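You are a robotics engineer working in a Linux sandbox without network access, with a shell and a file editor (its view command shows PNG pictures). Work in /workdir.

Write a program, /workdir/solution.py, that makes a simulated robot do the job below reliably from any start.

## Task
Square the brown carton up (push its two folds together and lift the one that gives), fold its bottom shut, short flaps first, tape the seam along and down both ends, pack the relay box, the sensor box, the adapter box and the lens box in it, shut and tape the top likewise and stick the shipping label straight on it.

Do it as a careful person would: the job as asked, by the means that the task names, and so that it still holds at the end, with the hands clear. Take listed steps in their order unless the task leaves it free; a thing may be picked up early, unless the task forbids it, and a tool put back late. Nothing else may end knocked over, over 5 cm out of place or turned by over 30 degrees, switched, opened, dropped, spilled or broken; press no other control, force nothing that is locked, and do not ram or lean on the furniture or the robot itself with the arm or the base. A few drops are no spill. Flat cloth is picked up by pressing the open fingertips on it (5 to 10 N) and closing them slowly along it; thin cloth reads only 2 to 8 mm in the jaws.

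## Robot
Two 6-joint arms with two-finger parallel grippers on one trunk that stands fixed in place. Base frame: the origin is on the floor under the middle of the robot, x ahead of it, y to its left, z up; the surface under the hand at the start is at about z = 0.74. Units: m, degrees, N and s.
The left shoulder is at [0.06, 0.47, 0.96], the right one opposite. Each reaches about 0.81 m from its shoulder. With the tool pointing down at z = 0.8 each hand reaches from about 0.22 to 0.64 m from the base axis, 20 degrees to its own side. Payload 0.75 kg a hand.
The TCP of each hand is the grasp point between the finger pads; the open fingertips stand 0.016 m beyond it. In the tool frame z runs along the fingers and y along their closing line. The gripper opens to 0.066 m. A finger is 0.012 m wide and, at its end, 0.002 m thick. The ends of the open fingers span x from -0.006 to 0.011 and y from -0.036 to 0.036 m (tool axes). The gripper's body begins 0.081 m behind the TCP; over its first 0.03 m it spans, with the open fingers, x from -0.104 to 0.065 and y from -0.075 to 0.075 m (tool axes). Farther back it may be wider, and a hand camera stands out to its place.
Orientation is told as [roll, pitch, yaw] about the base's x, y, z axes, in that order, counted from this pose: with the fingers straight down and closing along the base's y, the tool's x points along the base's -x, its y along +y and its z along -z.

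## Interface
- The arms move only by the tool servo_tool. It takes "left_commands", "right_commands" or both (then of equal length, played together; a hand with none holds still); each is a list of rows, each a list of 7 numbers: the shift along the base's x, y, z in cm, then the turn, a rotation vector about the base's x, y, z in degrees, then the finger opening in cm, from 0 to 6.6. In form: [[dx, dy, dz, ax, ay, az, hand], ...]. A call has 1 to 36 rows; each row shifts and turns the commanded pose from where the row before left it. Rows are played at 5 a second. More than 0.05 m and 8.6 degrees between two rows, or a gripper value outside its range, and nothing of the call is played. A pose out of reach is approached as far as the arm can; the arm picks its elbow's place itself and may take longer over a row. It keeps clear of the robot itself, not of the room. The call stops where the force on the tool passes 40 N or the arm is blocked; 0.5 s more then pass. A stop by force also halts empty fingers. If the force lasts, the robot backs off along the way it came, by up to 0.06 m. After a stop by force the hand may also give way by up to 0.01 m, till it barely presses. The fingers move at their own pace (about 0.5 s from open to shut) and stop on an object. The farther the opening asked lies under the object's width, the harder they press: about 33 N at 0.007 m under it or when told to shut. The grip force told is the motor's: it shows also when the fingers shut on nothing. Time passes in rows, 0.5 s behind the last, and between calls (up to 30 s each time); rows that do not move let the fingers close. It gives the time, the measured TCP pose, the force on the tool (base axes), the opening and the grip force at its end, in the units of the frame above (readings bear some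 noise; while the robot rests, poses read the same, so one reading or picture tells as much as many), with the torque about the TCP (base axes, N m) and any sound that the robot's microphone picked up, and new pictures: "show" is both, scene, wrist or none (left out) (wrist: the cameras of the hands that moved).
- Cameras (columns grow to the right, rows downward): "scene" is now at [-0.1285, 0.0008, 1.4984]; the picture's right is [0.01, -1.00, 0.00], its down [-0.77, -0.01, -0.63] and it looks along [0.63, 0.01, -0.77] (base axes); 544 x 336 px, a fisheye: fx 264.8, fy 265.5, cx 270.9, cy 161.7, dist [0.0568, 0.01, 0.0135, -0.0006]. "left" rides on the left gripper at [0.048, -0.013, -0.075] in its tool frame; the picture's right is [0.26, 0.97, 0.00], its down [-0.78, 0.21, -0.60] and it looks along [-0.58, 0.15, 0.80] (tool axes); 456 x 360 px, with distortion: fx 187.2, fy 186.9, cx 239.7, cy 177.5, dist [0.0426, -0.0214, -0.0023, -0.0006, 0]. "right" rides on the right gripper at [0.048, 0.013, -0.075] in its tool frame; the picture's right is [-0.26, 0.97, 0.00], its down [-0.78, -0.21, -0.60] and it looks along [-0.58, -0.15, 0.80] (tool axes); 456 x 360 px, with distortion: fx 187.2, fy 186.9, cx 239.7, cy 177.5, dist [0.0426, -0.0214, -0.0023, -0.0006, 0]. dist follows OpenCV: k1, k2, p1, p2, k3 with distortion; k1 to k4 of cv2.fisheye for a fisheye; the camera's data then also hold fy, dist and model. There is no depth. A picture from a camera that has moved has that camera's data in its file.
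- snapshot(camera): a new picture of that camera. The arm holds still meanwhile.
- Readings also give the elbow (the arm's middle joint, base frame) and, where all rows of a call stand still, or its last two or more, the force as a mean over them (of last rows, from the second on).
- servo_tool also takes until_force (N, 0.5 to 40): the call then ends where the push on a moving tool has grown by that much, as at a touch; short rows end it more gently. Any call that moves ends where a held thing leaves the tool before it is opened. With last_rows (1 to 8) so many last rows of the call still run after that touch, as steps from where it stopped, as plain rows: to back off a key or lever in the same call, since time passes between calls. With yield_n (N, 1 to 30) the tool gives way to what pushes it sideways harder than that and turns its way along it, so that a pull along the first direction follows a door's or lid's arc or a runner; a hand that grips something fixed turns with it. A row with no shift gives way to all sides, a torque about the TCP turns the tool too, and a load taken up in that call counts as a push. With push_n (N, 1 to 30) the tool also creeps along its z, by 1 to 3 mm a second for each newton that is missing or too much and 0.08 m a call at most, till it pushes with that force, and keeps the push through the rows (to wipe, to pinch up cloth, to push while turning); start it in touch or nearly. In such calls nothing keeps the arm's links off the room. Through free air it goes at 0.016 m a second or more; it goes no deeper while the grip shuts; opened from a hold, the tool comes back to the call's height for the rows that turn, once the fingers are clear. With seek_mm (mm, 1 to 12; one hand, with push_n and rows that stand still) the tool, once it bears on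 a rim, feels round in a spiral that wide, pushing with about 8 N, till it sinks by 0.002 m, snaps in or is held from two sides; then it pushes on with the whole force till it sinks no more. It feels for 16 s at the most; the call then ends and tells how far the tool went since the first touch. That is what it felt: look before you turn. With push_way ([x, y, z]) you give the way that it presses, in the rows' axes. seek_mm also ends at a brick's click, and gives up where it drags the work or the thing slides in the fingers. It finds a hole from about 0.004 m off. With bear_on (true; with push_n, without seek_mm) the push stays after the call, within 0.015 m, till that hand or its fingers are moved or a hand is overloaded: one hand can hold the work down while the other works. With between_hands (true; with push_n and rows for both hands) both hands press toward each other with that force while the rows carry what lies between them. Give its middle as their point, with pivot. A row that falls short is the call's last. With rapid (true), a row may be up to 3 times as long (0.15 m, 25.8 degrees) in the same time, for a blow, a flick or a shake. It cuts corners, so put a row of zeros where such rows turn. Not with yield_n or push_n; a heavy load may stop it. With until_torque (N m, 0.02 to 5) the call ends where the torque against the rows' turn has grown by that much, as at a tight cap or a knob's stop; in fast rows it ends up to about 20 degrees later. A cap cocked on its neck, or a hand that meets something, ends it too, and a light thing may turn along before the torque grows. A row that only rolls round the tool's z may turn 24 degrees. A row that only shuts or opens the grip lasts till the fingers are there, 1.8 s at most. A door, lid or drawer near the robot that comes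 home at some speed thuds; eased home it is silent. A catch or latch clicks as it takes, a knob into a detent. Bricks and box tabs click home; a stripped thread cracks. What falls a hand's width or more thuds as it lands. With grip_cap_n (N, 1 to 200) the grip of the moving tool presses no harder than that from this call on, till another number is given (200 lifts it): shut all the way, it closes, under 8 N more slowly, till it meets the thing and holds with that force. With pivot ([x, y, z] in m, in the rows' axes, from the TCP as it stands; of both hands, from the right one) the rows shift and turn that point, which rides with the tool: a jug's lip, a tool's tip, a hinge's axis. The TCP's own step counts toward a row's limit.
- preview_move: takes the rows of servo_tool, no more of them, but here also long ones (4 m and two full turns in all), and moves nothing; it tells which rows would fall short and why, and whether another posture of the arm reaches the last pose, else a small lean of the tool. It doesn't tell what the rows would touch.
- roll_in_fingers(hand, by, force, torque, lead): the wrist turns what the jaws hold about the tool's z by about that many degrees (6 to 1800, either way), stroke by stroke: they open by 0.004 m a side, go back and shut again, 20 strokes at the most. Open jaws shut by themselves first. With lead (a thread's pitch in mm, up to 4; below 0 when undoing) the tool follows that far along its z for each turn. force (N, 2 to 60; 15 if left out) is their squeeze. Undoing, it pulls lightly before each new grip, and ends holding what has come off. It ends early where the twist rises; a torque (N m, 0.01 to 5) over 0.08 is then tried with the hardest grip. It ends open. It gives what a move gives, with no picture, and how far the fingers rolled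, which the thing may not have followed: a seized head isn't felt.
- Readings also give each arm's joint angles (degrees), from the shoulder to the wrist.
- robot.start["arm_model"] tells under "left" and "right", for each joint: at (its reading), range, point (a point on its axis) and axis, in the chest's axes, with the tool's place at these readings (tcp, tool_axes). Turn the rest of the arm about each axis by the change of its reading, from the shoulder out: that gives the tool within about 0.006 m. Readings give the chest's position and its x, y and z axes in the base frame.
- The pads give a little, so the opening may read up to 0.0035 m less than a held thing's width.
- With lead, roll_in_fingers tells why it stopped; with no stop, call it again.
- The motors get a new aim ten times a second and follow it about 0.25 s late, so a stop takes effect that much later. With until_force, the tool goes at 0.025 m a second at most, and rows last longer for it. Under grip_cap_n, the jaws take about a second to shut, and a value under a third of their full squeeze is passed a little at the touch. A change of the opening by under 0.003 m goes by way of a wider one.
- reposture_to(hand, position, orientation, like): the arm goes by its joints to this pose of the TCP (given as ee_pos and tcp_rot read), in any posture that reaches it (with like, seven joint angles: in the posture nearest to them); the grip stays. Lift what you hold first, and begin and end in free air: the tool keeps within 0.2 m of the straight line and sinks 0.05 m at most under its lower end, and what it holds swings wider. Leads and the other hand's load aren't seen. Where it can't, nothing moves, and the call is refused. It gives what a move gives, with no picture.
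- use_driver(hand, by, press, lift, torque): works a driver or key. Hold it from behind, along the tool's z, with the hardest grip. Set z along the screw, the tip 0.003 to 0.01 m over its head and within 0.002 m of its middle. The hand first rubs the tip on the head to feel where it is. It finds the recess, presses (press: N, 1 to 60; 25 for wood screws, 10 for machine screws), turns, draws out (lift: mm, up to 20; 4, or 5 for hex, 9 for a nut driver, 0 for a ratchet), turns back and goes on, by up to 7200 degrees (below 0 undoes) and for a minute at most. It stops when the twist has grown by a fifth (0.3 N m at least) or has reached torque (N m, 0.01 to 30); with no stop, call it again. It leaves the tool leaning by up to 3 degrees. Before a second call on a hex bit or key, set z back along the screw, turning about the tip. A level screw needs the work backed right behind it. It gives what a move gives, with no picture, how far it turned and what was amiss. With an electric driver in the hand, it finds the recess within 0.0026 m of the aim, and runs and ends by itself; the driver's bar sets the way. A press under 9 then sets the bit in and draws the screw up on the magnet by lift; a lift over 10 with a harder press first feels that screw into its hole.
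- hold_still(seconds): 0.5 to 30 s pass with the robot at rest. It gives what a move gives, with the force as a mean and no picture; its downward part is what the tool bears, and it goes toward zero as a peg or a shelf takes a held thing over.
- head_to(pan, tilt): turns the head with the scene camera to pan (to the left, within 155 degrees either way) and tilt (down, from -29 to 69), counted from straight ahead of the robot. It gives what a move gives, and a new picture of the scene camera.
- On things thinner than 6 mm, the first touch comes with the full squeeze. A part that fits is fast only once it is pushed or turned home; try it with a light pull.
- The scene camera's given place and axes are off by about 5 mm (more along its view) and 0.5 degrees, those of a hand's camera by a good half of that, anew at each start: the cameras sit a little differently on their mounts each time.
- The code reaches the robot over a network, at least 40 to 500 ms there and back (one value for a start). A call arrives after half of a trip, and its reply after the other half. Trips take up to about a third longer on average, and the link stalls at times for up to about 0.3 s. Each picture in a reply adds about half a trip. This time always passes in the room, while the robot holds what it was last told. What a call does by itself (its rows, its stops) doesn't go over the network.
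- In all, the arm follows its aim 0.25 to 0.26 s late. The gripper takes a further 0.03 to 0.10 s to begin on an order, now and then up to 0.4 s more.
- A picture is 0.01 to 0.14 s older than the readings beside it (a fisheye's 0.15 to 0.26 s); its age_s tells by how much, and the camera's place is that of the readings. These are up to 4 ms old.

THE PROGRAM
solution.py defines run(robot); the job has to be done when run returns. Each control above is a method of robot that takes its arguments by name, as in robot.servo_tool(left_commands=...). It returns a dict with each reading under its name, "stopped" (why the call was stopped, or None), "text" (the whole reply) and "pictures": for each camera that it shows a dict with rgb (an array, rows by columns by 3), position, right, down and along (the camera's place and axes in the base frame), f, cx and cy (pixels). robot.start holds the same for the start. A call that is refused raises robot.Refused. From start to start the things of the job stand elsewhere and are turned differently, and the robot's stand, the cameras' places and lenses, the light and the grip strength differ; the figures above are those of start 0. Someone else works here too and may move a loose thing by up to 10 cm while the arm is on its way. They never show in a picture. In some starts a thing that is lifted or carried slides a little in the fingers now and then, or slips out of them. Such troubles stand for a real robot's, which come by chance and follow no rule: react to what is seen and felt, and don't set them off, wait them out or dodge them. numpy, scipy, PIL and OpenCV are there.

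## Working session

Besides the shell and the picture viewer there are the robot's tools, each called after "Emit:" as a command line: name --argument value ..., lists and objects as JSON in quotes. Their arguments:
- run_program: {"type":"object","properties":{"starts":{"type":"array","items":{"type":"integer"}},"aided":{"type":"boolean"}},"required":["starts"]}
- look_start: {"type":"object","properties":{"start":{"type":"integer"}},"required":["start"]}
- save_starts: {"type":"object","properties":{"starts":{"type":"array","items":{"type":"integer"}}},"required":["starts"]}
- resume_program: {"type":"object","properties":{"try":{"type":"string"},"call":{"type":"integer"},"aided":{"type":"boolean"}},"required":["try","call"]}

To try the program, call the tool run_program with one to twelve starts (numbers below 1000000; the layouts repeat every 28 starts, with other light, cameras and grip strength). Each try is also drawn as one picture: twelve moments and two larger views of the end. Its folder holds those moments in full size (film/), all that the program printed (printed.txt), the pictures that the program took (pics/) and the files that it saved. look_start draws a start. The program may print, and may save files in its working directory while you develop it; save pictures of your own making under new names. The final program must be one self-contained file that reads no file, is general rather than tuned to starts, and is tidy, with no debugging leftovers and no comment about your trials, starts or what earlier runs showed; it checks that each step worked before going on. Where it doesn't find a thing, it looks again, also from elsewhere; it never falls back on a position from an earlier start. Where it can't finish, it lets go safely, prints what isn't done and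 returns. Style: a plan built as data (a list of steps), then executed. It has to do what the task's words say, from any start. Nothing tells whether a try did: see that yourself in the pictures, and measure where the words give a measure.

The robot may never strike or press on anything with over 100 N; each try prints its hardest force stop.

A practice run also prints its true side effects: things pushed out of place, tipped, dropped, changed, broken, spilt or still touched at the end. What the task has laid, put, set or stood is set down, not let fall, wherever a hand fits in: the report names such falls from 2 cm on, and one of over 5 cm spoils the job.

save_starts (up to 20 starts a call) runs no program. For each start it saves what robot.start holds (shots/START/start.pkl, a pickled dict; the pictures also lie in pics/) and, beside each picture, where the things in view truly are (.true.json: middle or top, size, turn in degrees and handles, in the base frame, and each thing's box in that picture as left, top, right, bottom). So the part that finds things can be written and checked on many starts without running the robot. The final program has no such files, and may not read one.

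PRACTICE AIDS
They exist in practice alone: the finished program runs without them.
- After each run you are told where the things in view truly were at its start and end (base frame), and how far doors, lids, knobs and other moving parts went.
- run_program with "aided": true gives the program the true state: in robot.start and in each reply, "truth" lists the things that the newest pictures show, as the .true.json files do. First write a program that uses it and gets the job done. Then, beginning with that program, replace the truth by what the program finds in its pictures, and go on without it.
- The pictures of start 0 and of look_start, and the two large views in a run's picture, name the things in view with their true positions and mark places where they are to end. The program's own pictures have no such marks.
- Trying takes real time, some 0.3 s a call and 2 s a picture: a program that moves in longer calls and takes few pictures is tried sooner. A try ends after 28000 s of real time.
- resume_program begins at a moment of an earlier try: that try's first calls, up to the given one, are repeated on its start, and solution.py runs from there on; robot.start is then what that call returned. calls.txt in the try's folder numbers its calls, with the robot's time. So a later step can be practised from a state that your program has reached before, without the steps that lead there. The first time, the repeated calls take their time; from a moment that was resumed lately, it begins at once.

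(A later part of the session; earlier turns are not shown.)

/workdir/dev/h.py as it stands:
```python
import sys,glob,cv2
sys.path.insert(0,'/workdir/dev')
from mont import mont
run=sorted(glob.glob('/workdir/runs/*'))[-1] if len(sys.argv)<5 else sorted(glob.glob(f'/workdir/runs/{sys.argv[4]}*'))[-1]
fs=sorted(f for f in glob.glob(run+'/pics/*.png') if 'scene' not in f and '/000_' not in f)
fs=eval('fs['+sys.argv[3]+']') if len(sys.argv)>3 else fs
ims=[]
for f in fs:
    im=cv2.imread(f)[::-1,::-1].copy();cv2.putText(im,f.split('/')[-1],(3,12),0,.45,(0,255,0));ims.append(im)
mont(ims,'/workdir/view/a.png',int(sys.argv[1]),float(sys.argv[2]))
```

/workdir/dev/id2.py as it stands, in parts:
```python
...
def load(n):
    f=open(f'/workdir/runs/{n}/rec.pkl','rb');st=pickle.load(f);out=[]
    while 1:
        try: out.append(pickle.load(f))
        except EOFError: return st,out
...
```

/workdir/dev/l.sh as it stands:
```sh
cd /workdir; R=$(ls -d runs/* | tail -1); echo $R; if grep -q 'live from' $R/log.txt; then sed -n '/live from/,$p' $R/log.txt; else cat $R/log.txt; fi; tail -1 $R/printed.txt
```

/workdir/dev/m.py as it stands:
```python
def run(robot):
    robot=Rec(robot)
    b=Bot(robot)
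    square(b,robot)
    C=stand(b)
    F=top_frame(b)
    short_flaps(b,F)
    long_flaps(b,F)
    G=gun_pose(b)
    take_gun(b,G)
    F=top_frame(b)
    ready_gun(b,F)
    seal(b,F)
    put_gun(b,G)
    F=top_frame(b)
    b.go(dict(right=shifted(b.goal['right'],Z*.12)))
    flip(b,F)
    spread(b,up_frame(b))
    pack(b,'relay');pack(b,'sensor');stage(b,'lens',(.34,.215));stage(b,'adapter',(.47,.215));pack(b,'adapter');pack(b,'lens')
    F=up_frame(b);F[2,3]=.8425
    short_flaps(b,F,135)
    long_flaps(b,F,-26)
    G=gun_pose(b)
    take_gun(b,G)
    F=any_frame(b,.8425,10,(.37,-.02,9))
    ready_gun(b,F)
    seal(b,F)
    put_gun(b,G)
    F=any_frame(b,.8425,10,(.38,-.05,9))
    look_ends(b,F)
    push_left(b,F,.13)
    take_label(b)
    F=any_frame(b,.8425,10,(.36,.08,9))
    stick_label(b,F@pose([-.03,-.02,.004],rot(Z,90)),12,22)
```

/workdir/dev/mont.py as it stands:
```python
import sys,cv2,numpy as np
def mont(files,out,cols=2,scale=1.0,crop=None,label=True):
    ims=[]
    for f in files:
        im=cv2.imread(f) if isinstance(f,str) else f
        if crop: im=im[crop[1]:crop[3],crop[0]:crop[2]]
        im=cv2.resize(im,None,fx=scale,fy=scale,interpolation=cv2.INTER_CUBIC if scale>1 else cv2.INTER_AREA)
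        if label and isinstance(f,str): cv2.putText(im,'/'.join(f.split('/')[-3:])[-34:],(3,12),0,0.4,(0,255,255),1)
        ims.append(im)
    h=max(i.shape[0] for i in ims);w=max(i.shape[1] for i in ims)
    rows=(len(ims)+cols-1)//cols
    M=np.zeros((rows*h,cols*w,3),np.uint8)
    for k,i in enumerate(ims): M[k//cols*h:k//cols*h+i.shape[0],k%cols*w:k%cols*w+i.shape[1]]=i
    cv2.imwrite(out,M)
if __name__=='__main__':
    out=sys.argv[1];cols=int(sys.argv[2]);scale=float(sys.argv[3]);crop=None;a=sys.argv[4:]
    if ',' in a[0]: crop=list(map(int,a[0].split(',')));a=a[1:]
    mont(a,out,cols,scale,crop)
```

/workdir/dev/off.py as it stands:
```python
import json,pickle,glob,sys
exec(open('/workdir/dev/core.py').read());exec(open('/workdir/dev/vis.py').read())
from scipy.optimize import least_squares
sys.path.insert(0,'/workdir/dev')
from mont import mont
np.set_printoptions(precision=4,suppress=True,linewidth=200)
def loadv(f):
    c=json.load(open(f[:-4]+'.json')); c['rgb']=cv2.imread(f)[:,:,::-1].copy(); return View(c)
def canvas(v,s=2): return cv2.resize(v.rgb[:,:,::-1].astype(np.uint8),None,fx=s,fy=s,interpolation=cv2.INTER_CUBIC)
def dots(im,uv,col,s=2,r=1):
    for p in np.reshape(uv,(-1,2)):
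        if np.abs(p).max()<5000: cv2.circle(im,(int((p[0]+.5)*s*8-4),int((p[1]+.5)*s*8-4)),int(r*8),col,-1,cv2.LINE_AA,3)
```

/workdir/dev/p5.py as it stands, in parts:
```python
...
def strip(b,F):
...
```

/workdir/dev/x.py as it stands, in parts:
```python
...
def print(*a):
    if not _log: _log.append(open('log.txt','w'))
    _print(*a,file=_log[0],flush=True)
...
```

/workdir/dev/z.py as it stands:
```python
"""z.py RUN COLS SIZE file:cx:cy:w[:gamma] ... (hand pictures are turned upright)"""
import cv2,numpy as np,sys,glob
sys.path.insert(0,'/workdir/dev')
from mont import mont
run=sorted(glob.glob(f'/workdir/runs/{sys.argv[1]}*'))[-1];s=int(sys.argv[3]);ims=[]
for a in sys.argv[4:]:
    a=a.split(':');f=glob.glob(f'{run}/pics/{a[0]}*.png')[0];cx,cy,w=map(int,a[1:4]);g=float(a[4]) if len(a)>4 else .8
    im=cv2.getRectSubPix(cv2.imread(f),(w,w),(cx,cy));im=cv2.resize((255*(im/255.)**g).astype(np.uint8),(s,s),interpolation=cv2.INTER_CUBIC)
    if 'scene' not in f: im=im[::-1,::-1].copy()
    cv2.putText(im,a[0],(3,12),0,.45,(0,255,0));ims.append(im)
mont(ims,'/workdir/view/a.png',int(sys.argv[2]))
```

```bash
cd /workdir; sh dev/l.sh | sed -n '/^held/,$p' | grep -v 'bbF.*c inside.*None$\|hardest press of base, trunk or arm so far: [0-9]* N.\]$\|^ #.* [lr] .*gap 0.0\|^held\|^pick\|^set\|^frame' | cut -c1-170
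```

```text
wall roller true [  -2.6 -120.3  -34. ] phi 65.2 model [  -3.8 -121.2  -35.7] gap 21.8
  ! 72 ['heard: rip']
press 7 roller true [  -1.2 -118.7  -38.6] phi 63.8 model [  -4.4 -118.4  -36.2] gap 21.8
  ! 74 ['heard: rip']
up roller true [  -4.5 -118.6  -19.8] phi 61.0 model [  -6.8 -116.4  -11.4] gap 22.1
up2 roller true [   0.8 -118.5   19.9] phi 46.9 model [  -0.4 -114.7   26.4] gap 22.1
  ! 78 ['heard: rip']
down roller true [  -5.  -100.7   11.4] phi -0.7 model [  -0.6 -102.4    9.2] gap 21.8
  ! 80 ['heard: rip']
mid roller true [ -6.7 -29.2  11.4] phi -0.7 model [ -1.6 -32.   10. ] gap 21.8
  ! 82 ['heard: rip']
  ! 83 ['heard: rip']
beyond roller true [ -6.2 150.8  11.2] phi 20.4 model [ -1.8 145.6  11.1] gap 21.8
  ! 85 ['heard: snap']
cut roller true [ -5.9 155.3 -15.9] phi 18.6 model [ -2.  150.6 -15.8] gap 21.8
   T#88 c inside:[0.372, -0.032, 0.911] y-75 tNone
 #90 r 231,-183,1134 d -2.0,-0.3,0.2 r 0.3,0.4,0.1 F -1,-13,-13 gap 21.8 q 82,-1,83,-39,108,113 dq -0.1,0.2,0.0,-0.5,-0.1,-0.1
 #91 r 490,-189,1054 d -0.6,1.1,0.7 r -0.2,-0.0,-0.1 F -13,-8,-11 gap 21.8 q 33,4,92,1,44,11 dq -0.3,-0.1,0.3,0.6,-0.3,-0.6
   T#92 
   T#94 c inside:[0.389, -0.05, 0.911] y11 tNone
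 #96 r 203,-166,1133 d -0.9,1.9,1.0 r 0.4,0.4,0.4 F 0,-14,-14 gap 21.8 q 86,3,78,-38,113,119 dq -0.0,-0.1,0.6,-0.4,0.1,0.3
 #97 r 467,-225,1053 d -0.7,0.7,0.3 r -0.4,-0.2,-0.2 F -12,-5,-11 gap 21.8 q 30,-3,101,4,43,7 dq -0.5,0.1,-0.0,1.1,-0.0,-1.1
   T#98 c inside:[0.383, -0.048, 0.911] y95 tNone
   T#100 c inside:[0.383, -0.048, 0.911] y95 tNone
  ! 107 ['heard: rip']
wall roller true [  -1.5 -125.3  -38.4] phi 63.5 model [  -1.  -124.6  -37.1] gap 21.8
  ! 109 ['heard: rip']
press 7 roller true [  -1.6 -124.9  -41.8] phi 61.8 model [   0.2 -122.1  -35.3] gap 22.1
  ! 111 ['heard: rip']
up roller true [  -6.3 -124.5  -26.6] phi 58.0 model [  -6.7 -117.9   -9.3] gap 23.0
  ! 113 ['heard: rip']
up2 roller true [  -2.  -122.4   17.3] phi 45.4 model [  -0.6 -115.9   26.7] gap 22.7
  ! 115 ['heard: rip']
down roller true [ -7.5 -99.7  11.7] phi -0.4 model [   1.5 -102.8    8.5] gap 21.8
  ! 117 ['heard: rip']
mid roller true [-10.3 -27.4  11.3] phi 0.3 model [ -0.6 -31.7   9.6] gap 21.8
  ! 119 ['heard: rip']
  ! 120 ['heard: rip']
beyond roller true [-10.7 148.3  12.9] phi 20.2 model [ -2.8 144.5  12.2] gap 21.8
cut roller true [ -9.1 155.6 -13. ] phi 18.5 model [ -1.9 152.5 -13.7] gap 21.8
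  ! 124 ['heard: snap']
cut roller true [ -8.8 155.3 -20.1] phi 17.8 model [ -1.7 152.1 -20.6] gap 21.8
   T#130 c inside:[0.382, -0.046, 0.911] y96 tNone lw:92
 gun c [ 37.3 -21.2  22.3] h [-20.   -4.3 -51.7] tilt 47 yaw 3.0 [0.535, -0.308, 0.87] gap 21.8
   T#132 bbF:90 fbF:90 c inside:[0.382, -0.046, 0.911] y96 tNone lw:92
 gun c [ 47.9 -19.8  -9.7] h [-45.1  -3.9 -19.7] tilt 1 yaw 4.0 [0.473, -0.313, 0.771] gap 21.8
   T#134 bbF:90 fbF:90 c inside:[0.382, -0.046, 0.911] y96 tNone lw:92
 gun c [ 40.9 -18.7  70.2] h [-52.2  -1.2  62.1] tilt 0 yaw 4.0 [0.472, -0.313, 0.769] gap 44.8
   T#135 
 #139 l 375,67,833 d 4.4,2.3,0.3 r 0.1,0.1,1.0 F -8,20,6 gap 45.4 q 40,26,112,85,31,-116 dq 0.4,0.0,0.1,0.1,0.4,-0.6
   T#140 c inside:[0.385, -0.041, 0.911] y95 tNone
 #142 l 348,92,845 d -0.4,0.9,-2.2 r 0.2,-0.5,-0.3 F -12,18,4 gap 45.4 q 39,20,121,88,32,57 dq -0.0,-0.2,-0.2,-0.5,0.2,1.2
   T#143 c:[0.289, -0.028, 0.809] y98 t89 c inside:[0.366, -0.018, 0.765] y98 tNone
 #144 l 342,141,978 d -0.8,-0.5,0.3 r 0.1,-0.0,-0.1 F 0,-2,-8 gap 45.1 q 32,-2,120,57,44,91 dq -0.2,0.1,0.1,0.3,-0.0,-0.3
   T#145 c:[0.288, -0.027, 0.792] y97 t90 btF:-0 bw:88 ftF:1 lbF:90 ltF:-0 lw:92 rbF:90 rtF:-0
   T#146 c:[0.288, -0.027, 0.792] y97 t90
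   T#150 c:[0.29, -0.027, 0.792] y100 t90 bbF:90 btF:-57 bw:88 fbF:90 ftF:-57 lbF:90 ltF:-0 lw:92
   T#153 c:[0.29, -0.027, 0.792] y99 t90 btF:-26 bw:88 ftF:-26 lbF:90 ltF:-0 lw:92 rbF:90 rtF:-0
   T#154 relay box:[0.47, 0.22, 0.755] y3 t0
   T#155 c:[0.29, -0.027, 0.792] y99 t90
   T#161 c:[0.29, -0.027, 0.792] y99 t90 relay box:[0.341, -0.061, 0.768] y99 t13
   T#163 adapter box:[0.605, 0.08, 0.757] y-86 t0 c:[0.288, -0.028, 0.792] y99 t90 lens box:[0.595, 0.21, 0.762] y-5 t0 relay box:[0.339, -0.061, 0.762] y99 t0 sensor box
   T#164 sensor box:[0.335, 0.22, 0.756] y-2 t0
   T#165 c:[0.288, -0.028, 0.792] y99 t90
   T#171 c:[0.288, -0.028, 0.792] y99 t90 sensor box:[0.403, -0.055, 0.77] y99 t14
   T#173 c:[0.288, -0.027, 0.792] y99 t90 lens box:[0.595, 0.21, 0.762] y-5 t0 relay box:[0.334, -0.063, 0.762] y99 t0 sensor box:[0.405, -0.055, 0.763] y99 t0
   T#174 lens box:[0.595, 0.21, 0.762] y-5 t0
stage lens 0 10 0 0 0.5603773695993188
   T#180 lens box:[0.338, 0.216, 0.762] y0 t0
   T#181 adapter box:[0.605, 0.08, 0.757] y-86 t0
stage adapter 0 48 0 0 0.5840281905309664
  IK left call 183 way 1 0.0031 [ 23.  69.  41.  53.  56. -88.]
   T#187 adapter box:[0.476, 0.211, 0.757] y0 t0
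   T#188 adapter box:[0.476, 0.211, 0.757] y0 t0
   T#189 c:[0.288, -0.027, 0.792] y99 t90
   T#195 adapter box:[0.39, 0.039, 0.772] y-81 t13 c:[0.288, -0.027, 0.792] y99 t90
   T#197 adapter box:[0.39, 0.039, 0.764] y-81 t0 c:[0.292, -0.024, 0.792] y98 t90 lens box:[0.339, 0.216, 0.762] y0 t0 relay box:[0.335, -0.062, 0.762] y99 t0 sensor box
   T#198 lens box:[0.339, 0.216, 0.762] y0 t0
   T#199 c:[0.292, -0.024, 0.792] y98 t90
   T#205 c:[0.292, -0.024, 0.792] y98 t90 lens box:[0.336, 0.035, 0.776] y-81 t13
   T#207 adapter box:[0.397, 0.039, 0.764] y-80 t0 c:[0.292, -0.024, 0.792] y98 t90 lens box:[0.335, 0.034, 0.77] y-81 t0 relay box:[0.335, -0.062, 0.762] y99 t0 sensor b
   T#208 c:[0.292, -0.024, 0.792] y98 t90
   T#214 c:[0.292, -0.024, 0.792] y98 t90 bbF:90 btF:-26 bw:88 fbF:90 ftF:-26 lbF:90 ltF:120 lw:92 rtF:121
   T#216 c:[0.292, -0.024, 0.792] y98 t90 bbF:90 btF:-26 bw:88 fbF:90 ftF:-26 lbF:90 ltF:120 lw:92 rtF:121
   T#218 c:[0.291, -0.024, 0.792] y98 t90 bbF:90 btF:-26 bw:88 fbF:90 ftF:-26 lbF:90 ltF:71 lw:92 rtF:72
 #220 l 457,82,889 d 1.8,-1.1,0.8 r -0.2,0.4,-0.2 F -7,5,7 gap 2.9 q 25,43,106,119,73,54 dq 0.0,-0.2,0.7,0.3,-0.0,-0.8
   T#221 c:[0.292, -0.026, 0.792] y98 t90 bbF:90 btF:-29 bw:88 fbF:90 ftF:-26 lbF:90 ltF:93 lw:92 rtF:104
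 #222 l 391,75,875 d 6.6,1.0,10.0 r -1.4,0.9,0.8 F 6,-0,17 gap 5.1 q 31,41,118,128,78,-48 dq 0.4,0.7,0.3,-0.7,-0.5,-1.7
   T#223 c:[0.293, -0.026, 0.793] y98 t90 bbF:90 btF:52 bw:88 fbF:90 ftF:-26 lbF:90 ltF:97 lw:92 rtF:109
 #225 l 384,74,863 d -0.4,0.0,-1.9 r -0.0,-0.0,0.3 F 3,-3,9 gap 2.6 q 32,42,118,128,77,-50 dq -0.1,-0.3,-0.1,-0.5,-0.2,0.5
 #225 r 364,22,871 d 0.9,4.4,9.0 r 1.0,-0.4,0.1 F -9,-8,7 gap 59.5 q 56,26,100,30,11,-78 dq -0.1,0.5,0.6,-0.6,-0.1,0.5
   T#226 c:[0.293, -0.027, 0.792] y99 t90 bbF:90 btF:67 bw:88 fbF:90 ftF:83 lbF:90 ltF:89 lw:92 rtF:90
 #227 r 367,22,854 d 0.5,3.0,6.2 r 0.9,-0.6,0.1 F -8,-6,11 gap 59.2 q 49,36,82,39,44,-74 dq -0.1,0.5,0.0,-0.5,0.4,0.5
   T#228 c:[0.293, -0.026, 0.792] y99 t90 bbF:90 btF:84 bw:88 fbF:90 ftF:86 lbF:90 ltF:90 lw:92 rtF:90
 #230 l 356,69,849 d -0.8,1.3,0.3 r -0.1,0.1,0.3 F -3,4,16 gap 65.6 q 43,21,113,68,27,-96 dq 0.0,0.3,-0.4,-0.4,0.1,0.2
   T#231 c:[0.293, -0.027, 0.792] y99 t90 bbF:90 btF:90 bw:88 fbF:90 ftF:90 lbF:90 ltF:90 lw:92
   T#232 red tape gun:[0.472, -0.313, 0.769] y4 t0
 #234 r 434,-336,753 d -0.3,-2.3,0.0 r -0.1,0.2,0.0 F 2,1,10 gap 21.8 q 21,27,114,-3,34,-161 dq 0.3,0.1,-0.1,0.0,-0.1,0.3
   T#235 bbF:90 fbF:90 c inside:[0.369, -0.015, 0.748] y99 tNone lw:92
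 gun c [ 42.2 -20.6 -12.5] h [-51.9  -3.2 -20.4] tilt 0 yaw 4.0 [0.473, -0.313, 0.769] gap 21.8
   T#237 bbF:90 fbF:90 c inside:[0.369, -0.015, 0.748] y99 tNone lw:92
 gun c [ 35.  -21.7  17.8] h [-25.6  -5.3 -54.4] tilt 45 yaw 3.0 [0.551, -0.304, 0.883] gap 22.1
   T#239 bbF:90 fbF:90 c inside:[0.369, -0.015, 0.748] y99 tNone lw:92
 gun c [ 33.5 -22.   18.2] h [-24.6  -5.4 -55.2] tilt 47 yaw 3.0 [0.552, -0.304, 0.984] gap 21.8
   T#240 c inside:[0.369, -0.015, 0.748] y99 tNone
wall roller true [  -1.9 -124.2  -36.1] phi 64.2 model [  -1.  -123.4  -35.5] gap 21.8
  ! 248 ['heard: rip']
press 7 roller true [  -0.6 -123.6  -39.7] phi 62.8 model [  -1.1 -122.1  -36.1] gap 21.8
  ! 250 ['heard: rip']
up roller true [  -9.2 -123.5  -31.5] phi 57.4 model [  -9.5 -117.8  -12. ] gap 23.0
  ! 252 ['heard: rip']
up2 roller true [   0.3 -121.4   18.3] phi 45.6 model [   0.1 -115.5   27.7] gap 22.4
  ! 254 ['heard: rip']
down roller true [ -4.1 -99.2  11. ] phi -0.6 model [  -0.9 -101.6    9.7] gap 21.8
  ! 256 ['heard: rip']
mid roller true [ -4.  -28.4  11. ] phi -0.6 model [ -0.5 -30.8  10.8] gap 21.8
  ! 258 ['heard: rip']
  ! 259 ['heard: rip']
beyond roller true [ -6.4 150.   10.5] phi 20.3 model [ -0.7 144.8  12. ] gap 21.8
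cut roller true [ -5.6 153.1 -16.5] phi 17.8 model [ -0.7 150.3 -14.7] gap 21.8
cut roller true [ -5.2 156.  -21.5] phi 17.8 model [  0.5 152.  -20. ] gap 21.8
cut roller true [ -2.7 158.  -18.7] phi 21.4 model [  1.5 153.5 -17.6] gap 21.8
  ! 267 ['heard: snap']
   T#268 c inside:[0.369, -0.014, 0.748] y99 tNone
 #270 r 212,-149,1063 d -0.3,-0.6,0.8 r 0.2,0.1,0.2 F -1,-13,-11 gap 21.8 q 84,7,87,-35,103,126 dq -0.0,0.4,-0.2,-0.1,0.2,0.2
 #271 r 489,-193,982 d 0.8,-2.0,-0.5 r -0.5,-0.3,0.2 F -13,-9,-8 gap 21.8 q 32,7,102,2,32,10 dq 0.1,0.1,-0.2,0.5,0.2,0.2
   T#272 c inside:[0.379, -0.055, 0.748] y-174 tNone
   T#274 c inside:[0.379, -0.055, 0.748] y-174 tNone
 #276 r 182,-152,1061 d -0.3,1.5,0.5 r 0.2,0.1,0.3 F 0,-14,-11 gap 21.8 q 89,7,88,-34,106,134 dq -0.1,-0.0,0.2,-0.0,0.1,0.2
 #277 r 466,-229,980 d 0.9,-2.1,-0.5 r -0.9,-0.4,0.6 F -13,-7,-7 gap 21.8 q 29,-0,112,9,29,1 dq 0.1,-0.0,0.1,0.6,-0.2,0.6
   T#278 c inside:[0.385, -0.057, 0.748] y-85 tNone
   T#280 c inside:[0.385, -0.057, 0.748] y-85 tNone
wall roller true [  -4.3 -119.7  -34.4] phi 64.8 model [  -2.2 -119.9  -35.9] gap 21.8
press 7 roller true [  -6.1 -117.8  -37.9] phi 63.9 model [  -5.3 -117.5  -36.9] gap 21.8
  ! 291 ['heard: rip']
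press 9 roller true [  -4.8 -117.9  -38.9] phi 63.5 model [  -6.5 -117.2  -36.8] gap 21.8
up roller true [  -5.7 -117.2  -23. ] phi 60.0 model [ -11.8 -113.4   -8.9] gap 22.7
up2 roller true [   2.9 -121.5   15. ] phi 45.4 model [  -0.6 -114.9   25. ] gap 22.7
  ! 297 ['heard: rip']
down roller true [  0.5 -96.7  10.6] phi 0.1 model [  -1.7 -101.3    8.8] gap 21.8
  ! 299 ['heard: rip']
mid roller true [ -0.4 -26.3  10.6] phi 0.1 model [ -1.5 -30.    9.9] gap 21.8
  ! 301 ['heard: rip']
  ! 302 ['heard: rip']
beyond roller true [ -1.4 150.8  13.1] phi 20.7 model [  1.3 144.6  11.6] gap 21.8
cut roller true [ -3.  155.3 -13.8] phi 18.9 model [ -0.7 149.1 -15. ] gap 21.8
  ! 306 ['heard: snap']
cut roller true [ -1.7 159.  -20. ] phi 18.8 model [  1.2 152.2 -20.9] gap 21.8
   T#312 c inside:[0.385, -0.056, 0.748] y-84 tNone lw:92
 gun c [ 38.4 -21.3  23.2] h [-19.7  -5.6 -51. ] tilt 47 yaw 2.0 [0.547, -0.307, 0.873] gap 21.8
   T#314 fbF:90 c inside:[0.385, -0.056, 0.748] y-84 tNone lw:92
 gun c [ 49.2 -20.2  -9.1] h [-44.7  -4.3 -19.6] tilt 1 yaw 4.0 [0.481, -0.311, 0.772] gap 22.1
   T#316 c inside:[0.385, -0.056, 0.748] y-84 tNone lw:92
 gun c [ 39.1 -18.   71.7] h [-55.   -1.9  63.5] tilt 0 yaw 4.0 [0.48, -0.312, 0.769] gap 44.8
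   T#317 c inside:[0.385, -0.056, 0.748] y-84 tNone
   T#325 label feeder:[0.661, -0.115, 0.777] y-90 t0 shipping label:[0.635, -0.115, 0.815] y-90 t0
 #327 r 591,-112,818 d 0.6,3.1,5.1 r -0.5,-1.2,0.4 F -13,-9,11 gap 0.6 q 41,49,96,28,-44,-102 dq -0.2,0.1,0.3,0.1,0.5,0.9
   T#328 label feeder:[0.661, -0.115, 0.777] y-90 t0 shipping label:[0.637, -0.114, 0.818] y-92 t0
 #329 r 578,-116,914 d 0.2,-1.1,-1.2 r -0.2,0.3,-0.3 F 11,8,-9 gap 0.3 q 42,35,102,33,-42,-109 dq -0.0,-0.0,0.0,-0.7,-0.2,0.6
   T#330 label feeder:[0.661, -0.115, 0.777] y-90 t0 shipping label:[0.62, -0.118, 0.896] y-92 t25
   T#331 c inside:[0.367, 0.067, 0.748] y-82 tNone
 #332 r 344,15,944 d -0.1,-0.9,-2.6 r -0.2,-0.2,-0.1 F -12,-8,2 gap 0.3 q 38,39,85,-94,-76,-29 dq 0.0,-0.0,-0.3,0.1,-0.2,0.4
   T#335 c inside:[0.367, 0.067, 0.748] y-82 tNone shipping label:[0.345, 0.069, 0.891] y6 t31
   T#338 shipping label:[0.347, 0.054, 0.868] y6 t28
 #340 r 347,-1,856 d 0.4,0.6,3.4 r 0.6,-0.0,0.3 F -12,-12,8 gap 0.3 q 37,46,85,-101,-71,-30 dq 0.1,0.0,0.4,-0.1,0.6,0.1
   T#341 shipping label:[0.348, 0.05, 0.852] y6 t0
   T#344 shipping label:[0.348, 0.05, 0.852] y6 t0
  ! 346 ['stopped in row 6 (left hand): the force on the tool passed its limit at 40 N (the readings are from after the stop); the commanded pose is now the measured one'
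   T#347 shipping label:[0.351, 0.047, 0.852] y7 t0
   T#350 shipping label:[0.35, 0.049, 0.855] y7 t0
 #352 r 355,-34,864 d 4.2,-3.1,8.1 r 0.8,-0.3,0.2 F 11,9,-8 gap 8.3 q 33,43,90,-103,-74,-33 dq 0.7,0.6,0.4,0.3,1.0,-0.1
   T#353 shipping label:[0.351, 0.046, 0.845] y7 t0
   T#356 shipping label:[0.356, 0.007, 0.845] y13 t0
   T#359 shipping label:[0.356, 0.008, 0.845] y13 t0
```

View /workdir/runs/040_start22/film.png

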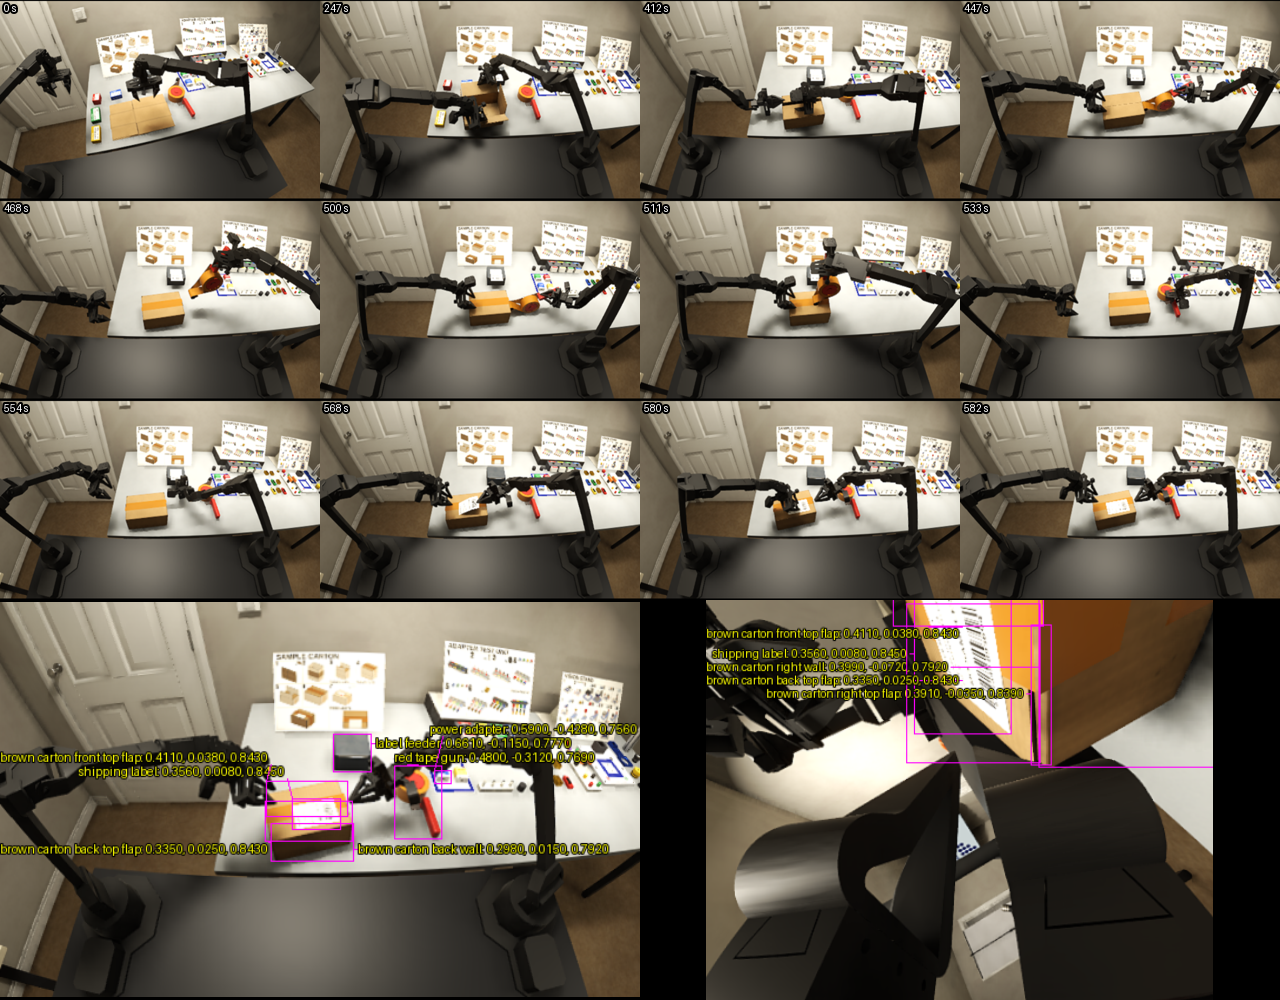

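```bash
cd /workdir
mkdir -p dev/v1; cp dev/p[1-7].py dev/m.py dev/x.py dev/core.py dev/v1/; python3 dev/h.py 4 .8 -11:
```

```text
(no output)
```

View /workdir/view/a.png

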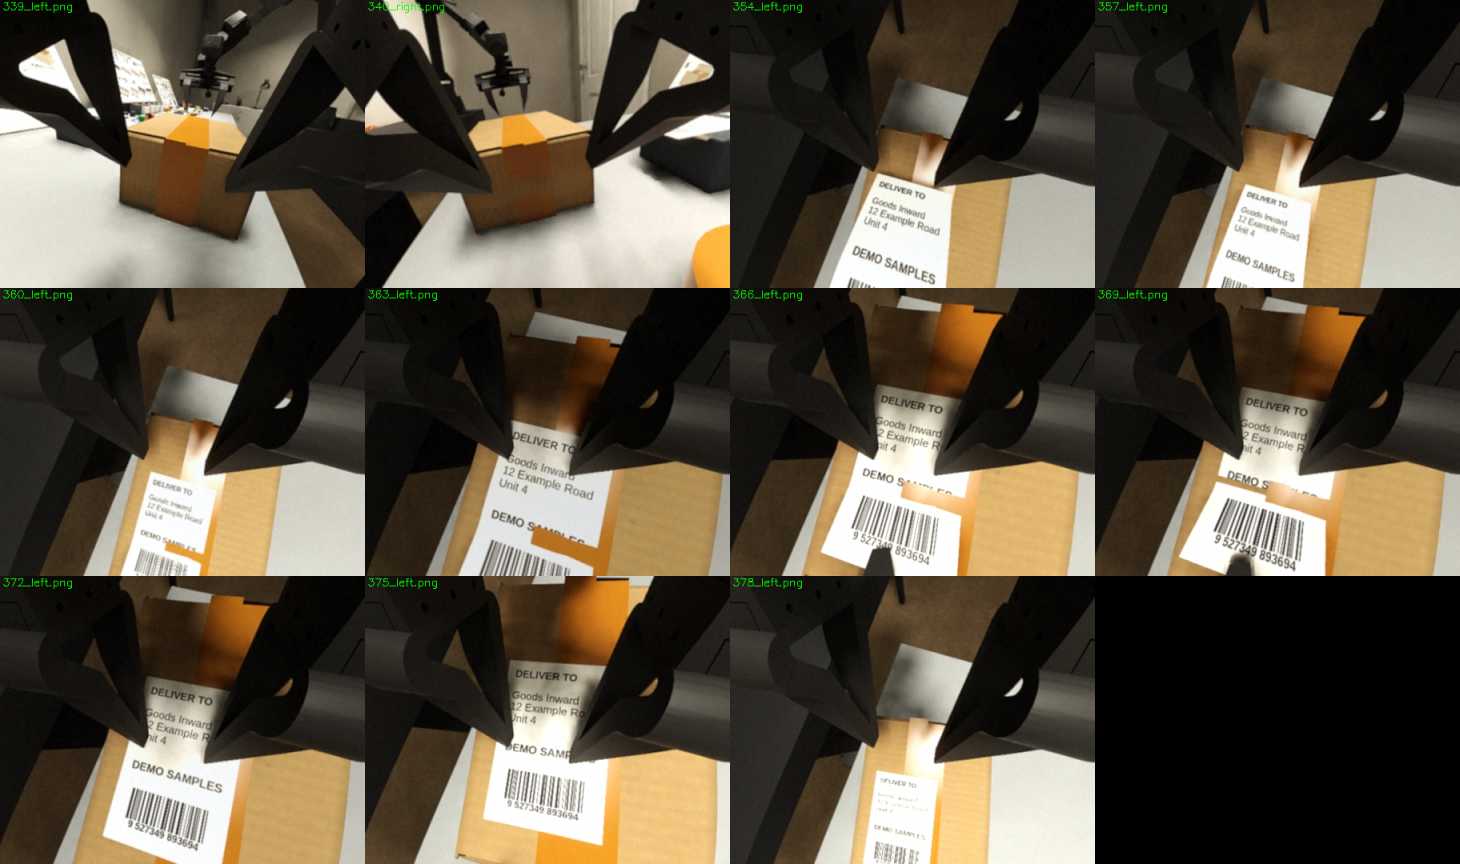

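```bash
cd /workdir; python3 dev/z.py 040 2 560 339_left:228:150:170:.6 340_right:250:150:170:.6
```

```text
(no output)
```

View /workdir/view/a.png

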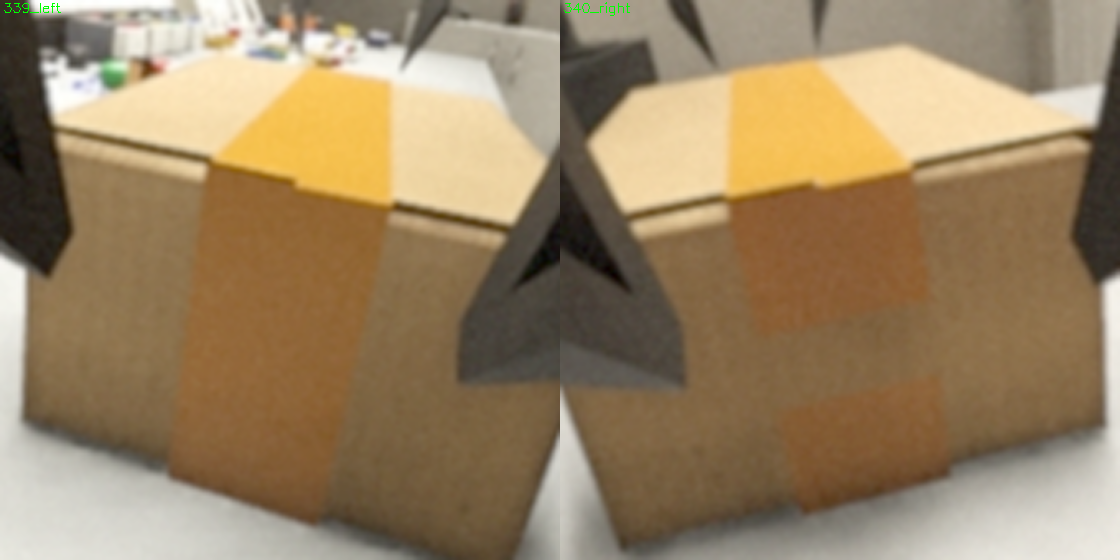

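```bash
cd /workdir; cat dev/vis.py dev/cal1.py dev/cal2.py; python3 dev/mont.py view/a.png 4 .66 $(for i in 0 1 2 3 5 8 12 15 17 18 20 26; do echo shots/$i/pics/000_scene.png; done)
```

```text
# ---------------------------------------------------------------- pictures

class View:
    """A picture with its camera. T is the camera's pose: right, down, along, place."""

    def __init__(self, picture):
        self.rgb = np.asarray(picture["rgb"], np.float32)
        self.fisheye = picture["model"] == "fisheye"
        self.dist = np.array(picture["dist"], float)
        self.K = np.array([[picture["f"], 0, picture["cx"]], [0, picture["fy"], picture["cy"]], [0, 0, 1]])
        self.T = pose(picture["position"], axes(picture["along"], x=np.array(picture["right"])))
        self.height, self.width = self.rgb.shape[:2]

    def project(self, points, T=None):
        x, y, z = np.moveaxis(at(inv(self.T if T is None else T), points), -1, 0)
        d = self.dist
        if self.fisheye:
            r = np.hypot(x, y) + 1e-12
            t = np.arctan2(r, z)
            k = t * (1 + d[0] * t ** 2 + d[1] * t ** 4 + d[2] * t ** 6 + d[3] * t ** 8) / r
            u, v = x * k, y * k
        else:
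            x, y = x / np.maximum(z, 1e-4), y / np.maximum(z, 1e-4)
            r2 = np.minimum(x * x + y * y, 3.0)
            k = 1 + d[0] * r2 + d[1] * r2 ** 2 + d[4] * r2 ** 3
            u = x * k + 2 * d[2] * np.clip(x * y, -2, 2) + d[3] * (r2 + 2 * np.minimum(x * x, 3))
            v = y * k + 2 * d[3] * np.clip(x * y, -2, 2) + d[2] * (r2 + 2 * np.minimum(y * y, 3))
        return np.stack([u * self.K[0, 0] + self.K[0, 2], v * self.K[1, 1] + self.K[1, 2]], -1)

    def rays(self, pixels):
        undo = cv2.fisheye.undistortPoints if self.fisheye else cv2.undistortPoints
        flat = undo(np.asarray(pixels, float).reshape(-1, 1, 2), self.K, self.dist).reshape(-1, 2)
        return np.c_[flat, np.ones(len(flat))] @ self.T[:3, :3].T

    def on_level(self, pixels, z):
        rays = self.rays(pixels)
        return self.T[:3, 3] + rays * ((z - self.T[2, 3]) / rays[:, 2])[:, None]

    def inside(self, pixels, margin=2):
        u, v = pixels[..., 0], pixels[..., 1]
        return (u > margin) & (u < self.width - 1 - margin) & (v > margin) & (v < self.height - 1 - margin)


def sample(image, pixels):
    pixels = np.clip(pixels, -1e4, 1e4).astype(np.float32)
    return cv2.remap(image, pixels[..., 0], pixels[..., 1], cv2.INTER_LINEAR, borderMode=cv2.BORDER_REPLICATE)
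exec(open('/workdir/dev/off.py').read())
def outline():
    C=np.array([[.2835,.134,.7435],[.2835,-.0745,.7435],[.2835,-.0745,.7505],[.2835,-.224,.752],[.5365,-.224,.752],[.5365,-.016,.752],[.5365,-.016,.7435],[.5365,.134,.7435]])
    P=[];D=[];N=[]
    for a,b in [(0,1),(2,3),(3,4),(4,5),(6,7),(7,0)]:
        n=int(np.linalg.norm(C[a]-C[b])/.008)
        for s in (np.arange(n)+.5)/n: P.append(C[a]+s*(C[b]-C[a]));D.append(unit(C[b]-C[a]))
    P=np.array(P);D=np.array(D);N=np.cross(D,Z);N*=np.sign(np.sum(N*(P-P.mean(0)),1))[:,None]
    return P,D,N
def fit(v):
    P,D,N=outline();f=(v.rgb[...,0]-v.rgb[...,2])/(v.rgb.sum(2)+30);f=cv2.GaussianBlur(f,(0,0),.7)
    dark=cv2.dilate((v.rgb.max(2)<50).astype(np.float32),np.ones((5,5)))
    x=np.zeros(6);TT=lambda x:pose(v.T[:3,3]+x[:3],from_rotvec(x[3:])@v.T[:3,:3])
    for r in(16,12,8,5,3,3):
        T=TT(x);uv=v.project(P,T);t=v.project(P+D*.001,T)-uv;n=np.c_[t[:,1],-t[:,0]];n/=np.linalg.norm(n,axis=1)[:,None]+1e-9
        n*=np.sign(np.sum(n*(v.project(P+N*.001,T)-uv),1))[:,None]
        o=np.arange(-r-1,r+1.01,.25);S=uv[:,None]+n[:,None]*o[:,None];F=sample(f,S);G=F[:,:-8]-F[:,8:];k=G.argmax(1);i=np.arange(len(k))
        E=S[i,k+4];ok=(G[i,k]>.05)&v.inside(E)&(sample(dark,E[None])[0]<.1)
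        res=lambda x:np.r_[np.sum((v.project(P[ok],TT(x))-E[ok])*n[ok],1),x[:3]/.03,x[3:]/10]
        x=least_squares(res,x,loss='cauchy',f_scale=max(.5,r/4),x_scale=[.01]*3+[1]*3).x
    return TT(x),ok.sum(),np.median(np.abs(res(x)[:-6])),P,(P[ok],E[ok],n[ok],res(x)[:-6])
out={}
for d in sorted(glob.glob('runs/008*')):
    log,model,chest=pickle.load(open(d+'/log.pkl','rb'));ims=[];print(d);out[d]=[]
    fs=sorted(f for f in glob.glob(d+'/pics/*.png') if 'scene' not in f and '000' not in f.split('/')[-1])
    for l,f in zip(log,fs):
        v=loadv(f);T,n,e,P,E=fit(v);Tt=T@inv(v.T)@l['T'];dd=inv(l['T'])@Tt
        (l['h'][0],np.round(l['q']).astype(int),n,f'{e:.2f}','tip',np.round((Tt-l['T'])[:3,3]*1000,1),'rot',np.round(rotvec(T[:3,:3]@v.T[:3,:3].T),1),'toolrot',np.round(rotvec(dd[:3,:3]),1))
        v.rgb=v.rgb;out[d].append((l,f,E))
        im=canvas(v,1);dots(im,v.project(P),(0,0,255),1,.7);dots(im,v.project(P,T),(0,255,0),1,.7);ims.append(im)
mont(ims[:12],'view/a.png',4,.8);pickle.dump(out,open('dev/cal1.pkl','wb'))
exec(open('/workdir/dev/off.py').read())
out=pickle.load(open('dev/cal1.pkl','rb'));sets=[]
for d in out:
  log,model,chest=pickle.load(open(d+'/log.pkl','rb'))
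  for h in HANDS:
    st=pickle.load(open('shots/18/start.pkl','rb'));st['arm_model']=model;st['chest position']=chest;A=Arm(h,st)
    obs=[]
    for l,f,(P,E,n,e) in out[d]:
        if l['h']!=h: continue
        k=np.abs(e)<1;P,E,n=P[k][::2],E[k][::2],n[k][::2];v=loadv(f)
        side=np.where(P[:,0]<.2836,np.where(P[:,2]<.745,0,1),np.where(P[:,0]>.5364,np.where(P[:,2]<.745,2,3),np.where(P[:,1]>0,4,5)))
        obs.append((l,v,P,E,n,side,A.levers(l['q']),inv(A.fk(l['q']))@v.T))
    sets.append((d,h,A,obs))
W=np.array([-X,-X,X,X,Y,-Y])
def res1(s,x,g):
    d,h,A,obs=s;r=[]
    for l,v,P,E,n,side,lev,M in obs:
        T=A.fk(l['q']+x[:6]+np.r_[0,g[:4],0]*lev)@M@pose(x[6:9]/1000,from_rotvec(x[9:12]))
        r.append(np.sum((v.project(P+W[side]*g[4:10][side,None]/1000+Z*g[10]/1000,T)-E)*n,1))
    return np.r_[np.concatenate(r),x/np.r_[[3]*6,[2]*3,[.3]*3]]
def f(y): return np.r_[np.concatenate([res1(s,y[11+12*i:23+12*i],y[:11]) for i,s in enumerate(sets)]),y[:11]/np.r_[[3]*4,[2]*6,1]]
r=least_squares(f,np.zeros(59),loss='soft_l1',f_scale=.5,max_nfev=15);y=r.x
print('flex',y[:4].round(2),'outline',y[4:11].round(1))
for i,s in enumerate(sets):
    x=y[11+12*i:23+12*i];print(s[0],s[1],x.round(2),np.sqrt(np.mean(res1(s,x,y[:11])[:-12]**2)).round(2))
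A=sets[2][2];q=np.array([40,36,100,20,36,25.])
for i,o in((2,[-.2,-1.0,0,.1,.4,0]),(3,[0,-.7,.7,-1.7,.1,-2.1])):
    A=sets[i][2];q=A.ik(pose([.4,.15 if i==2 else -.24,.745],DOWN),q)[0];lev=A.levers(q)
    print((A.fk(q+y[11+12*i:17+12*i]+np.r_[0,y[:4],0]*lev)-A.fk(q+o+A.FLEX_PER_LEVER*lev))[:3,3]*1000)
```

View /workdir/view/a.png

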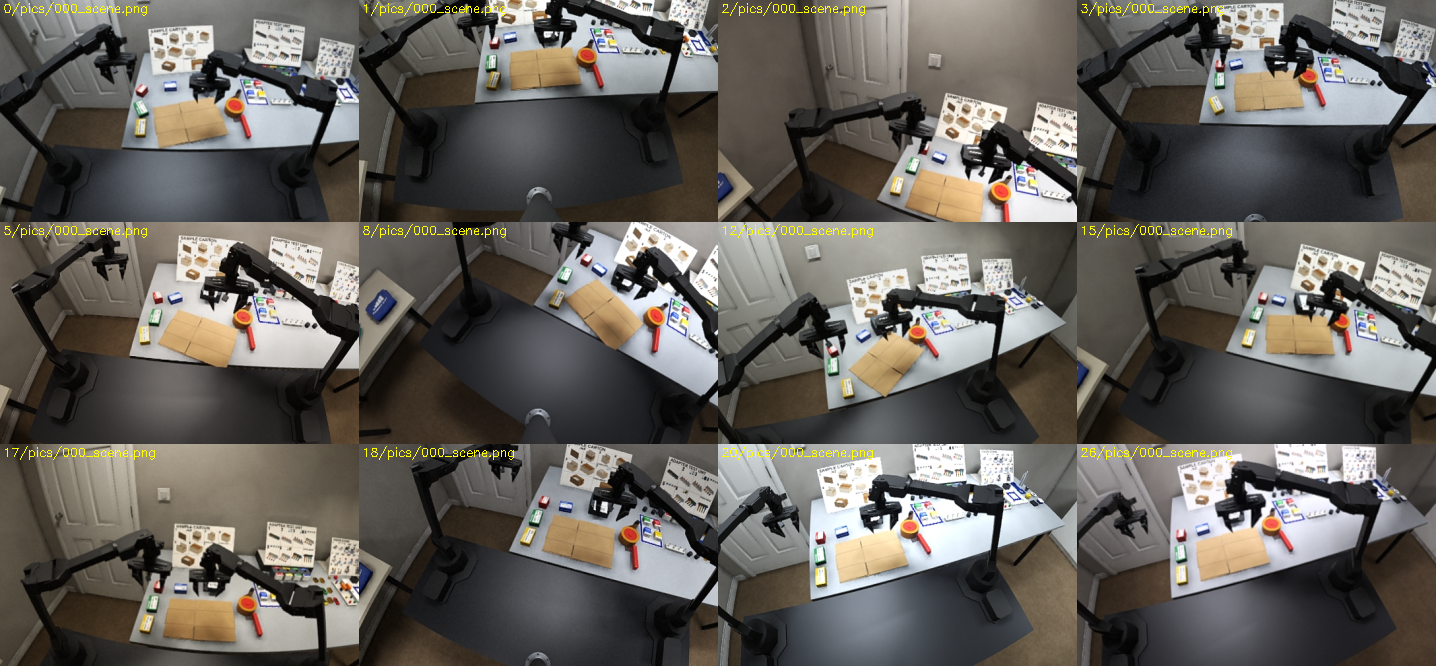

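```bash
cd /workdir; python3 - <<'E'
import json,pickle,numpy as np
for i in range(28):
    T={t['name'].replace('brown carton','c').strip():t for t in json.load(open(f'shots/{i}/pics/000_scene.true.json'))['things']}
    for c in('left','right'):
        for t in json.load(open(f'shots/{i}/pics/000_{c}.true.json'))['things']: T.setdefault(t['name'].replace('brown carton','c').strip(),t)
    st=pickle.load(open(f'shots/{i}/start.pkl','rb'))
    f=lambda n:('%4.0f %4.0f %4.0f'%(T[n]['centre'][0]*1000,T[n]['centre'][1]*1000,T[n]['yaw'])) if n in T else '      -       '
    print('%2d'%i,*[f(n)+' |' for n in('c','red tape gun','shipping label','sensor box','relay box','lens box','adapter box')],T['c']['centre'][2] if 'c' in T else '',T['c']['size'] if 'c' in T and i<3 else '',st['chest position'][2])
E
```

```text
 0  381   29  -77 |  429 -308    6 |  624 -143  -77 |  338  200    4 |  463  218   30 |  594  232  -28 |  638   64  -84 | 0.742 [0.21, 0.101, 0.004] 0.9599
 1  417    9  -88 |  416 -311    4 |  631 -110  -80 |  342  193  -12 |  459  214    2 |  608  206   -7 |  650  117  -81 | 0.742 [0.21, 0.101, 0.004] 0.9598
 2       -        |  418 -297    3 |  651 -126  -72 |  336  225   10 |  495  196    2 |  643  176    2 |  610   71  -99 |   0.9599
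 3       -        |  479 -299    9 |  630 -112  -79 |  328  209   31 |  492  213    8 |  599  224    1 |  617  133  -72 |   0.96
 4  345   23  -81 |  451 -302    9 |  659 -119  -70 |  356  232    0 |  482  182    3 |  643  211   10 |  606   94  -72 | 0.742  0.9598
 5  402   22 -109 |  464 -293    2 |  672 -107 -105 |  350  230   15 |  474  197   -1 |  623  210   23 |  632  107  -60 | 0.742  0.96
 6  405   27 -103 |  475 -295    1 |  609 -105  -76 |  334  202  -26 |  461  190    6 |  567  222    6 |  654  118  -85 | 0.742  0.9599
 7       -        |  530 -293   13 |  626  -57  -93 |  326  213  -11 |  468  204   10 |  599  230  -23 |  622   83  -74 |   0.9601
 8       -        |  453 -309    7 |  610  -66  -85 |  313  198    7 |  481  235    7 |  654  177   -7 |  632   83 -107 |   0.9599
 9  377   22  -77 |  501 -289    4 |  619 -110  -69 |  309  203    8 |  490  222    8 |  652  203   20 |  557  122  -63 | 0.742  0.9599
10  419   25  -72 |  444 -292    1 |  675 -144  -89 |  345  191    4 |  467  225   -9 |  592  173   24 |  606   70  -65 | 0.742  0.96
11       -        |  525 -286    5 |  604  -97 -107 |  326  218   -4 |  490  220    7 |  607  162    3 |  642   80  -81 |   0.9599
12  385  -96  -55 |  496 -387    4 |  654 -202  -83 |  312   78   -1 |  464  136   -4 |  568  128   20 |  636  -66  -63 | 0.742  0.96
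13  393  -10 -106 |  468 -290    3 |  621  -70 -104 |  348  227    8 |  492  216   -7 |  628  215  -10 |  620   94 -114 | 0.742  0.9599
14  418   18  -87 |  466 -310    4 |  638  -61  -68 |  319  216    1 |  490  220   -5 |  618  192  -25 |  653  100  -93 | 0.742  0.9602
15  422   18  -77 |  525 -291    8 |  619  -68  -73 |  327  192    2 |  497  199   -1 |  627  195   -2 |  644   99  -98 | 0.742  0.96
16       -        |  459 -313    5 |  650 -138  -93 |  311  225   22 |  465  231    0 |  632  215   11 |  615   98 -100 |   0.9599
17       -        |  459 -313    5 |  635 -115  -90 |  335  220   -2 |  470  220    3 |  595  210   -5 |  605   80  -86 |   0.96
18  410   30  -90 |  459 -313    5 |  635 -115  -90 |  335  220   -2 |  470  220    3 |  595  210   -5 |  605   80  -86 | 0.742  0.9599
19  410   30  -90 |  459 -313    5 |  635 -115  -90 |  335  220   -2 |  470  220    3 |  595  210   -5 |  605   80  -86 | 0.742  0.9601
20  410   30  -90 |  459 -313    5 |  635 -115  -90 |  335  220   -2 |  470  220    3 |  595  210   -5 |  605   80  -86 | 0.742  0.96
21  410   30  -90 |  459 -313    5 |  635 -115  -90 |  335  220   -2 |  470  220    3 |  595  210   -5 |  605   80  -86 | 0.742  0.96
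22  410   30  -90 |  459 -313    5 |  635 -115  -90 |  335  220   -2 |  470  220    3 |  595  210   -5 |  605   80  -86 | 0.742  0.96
23  410   30  -90 |  459 -313    5 |  635 -115  -90 |  335  220   -2 |  470  220    3 |  595  210   -5 |  605   80  -86 | 0.742  0.9602
24  410   30  -90 |  459 -313    5 |  635 -115  -90 |  335  220   -2 |  470  220    3 |  595  210   -5 |  605   80  -86 | 0.742  0.9599
25  410   30  -90 |  459 -313    5 |  635 -115  -90 |  335  220   -2 |  470  220    3 |  595  210   -5 |  605   80  -86 | 0.742  0.9599
26  410   30  -90 |  459 -313    5 |  635 -115  -90 |  335  220   -2 |  470  220    3 |  595  210   -5 |  605   80  -86 | 0.742  0.96
27  410   30  -90 |  459 -313    5 |  635 -115  -90 |  335  220   -2 |  470  220    3 |  595  210   -5 |  605   80  -86 | 0.742  0.96
```

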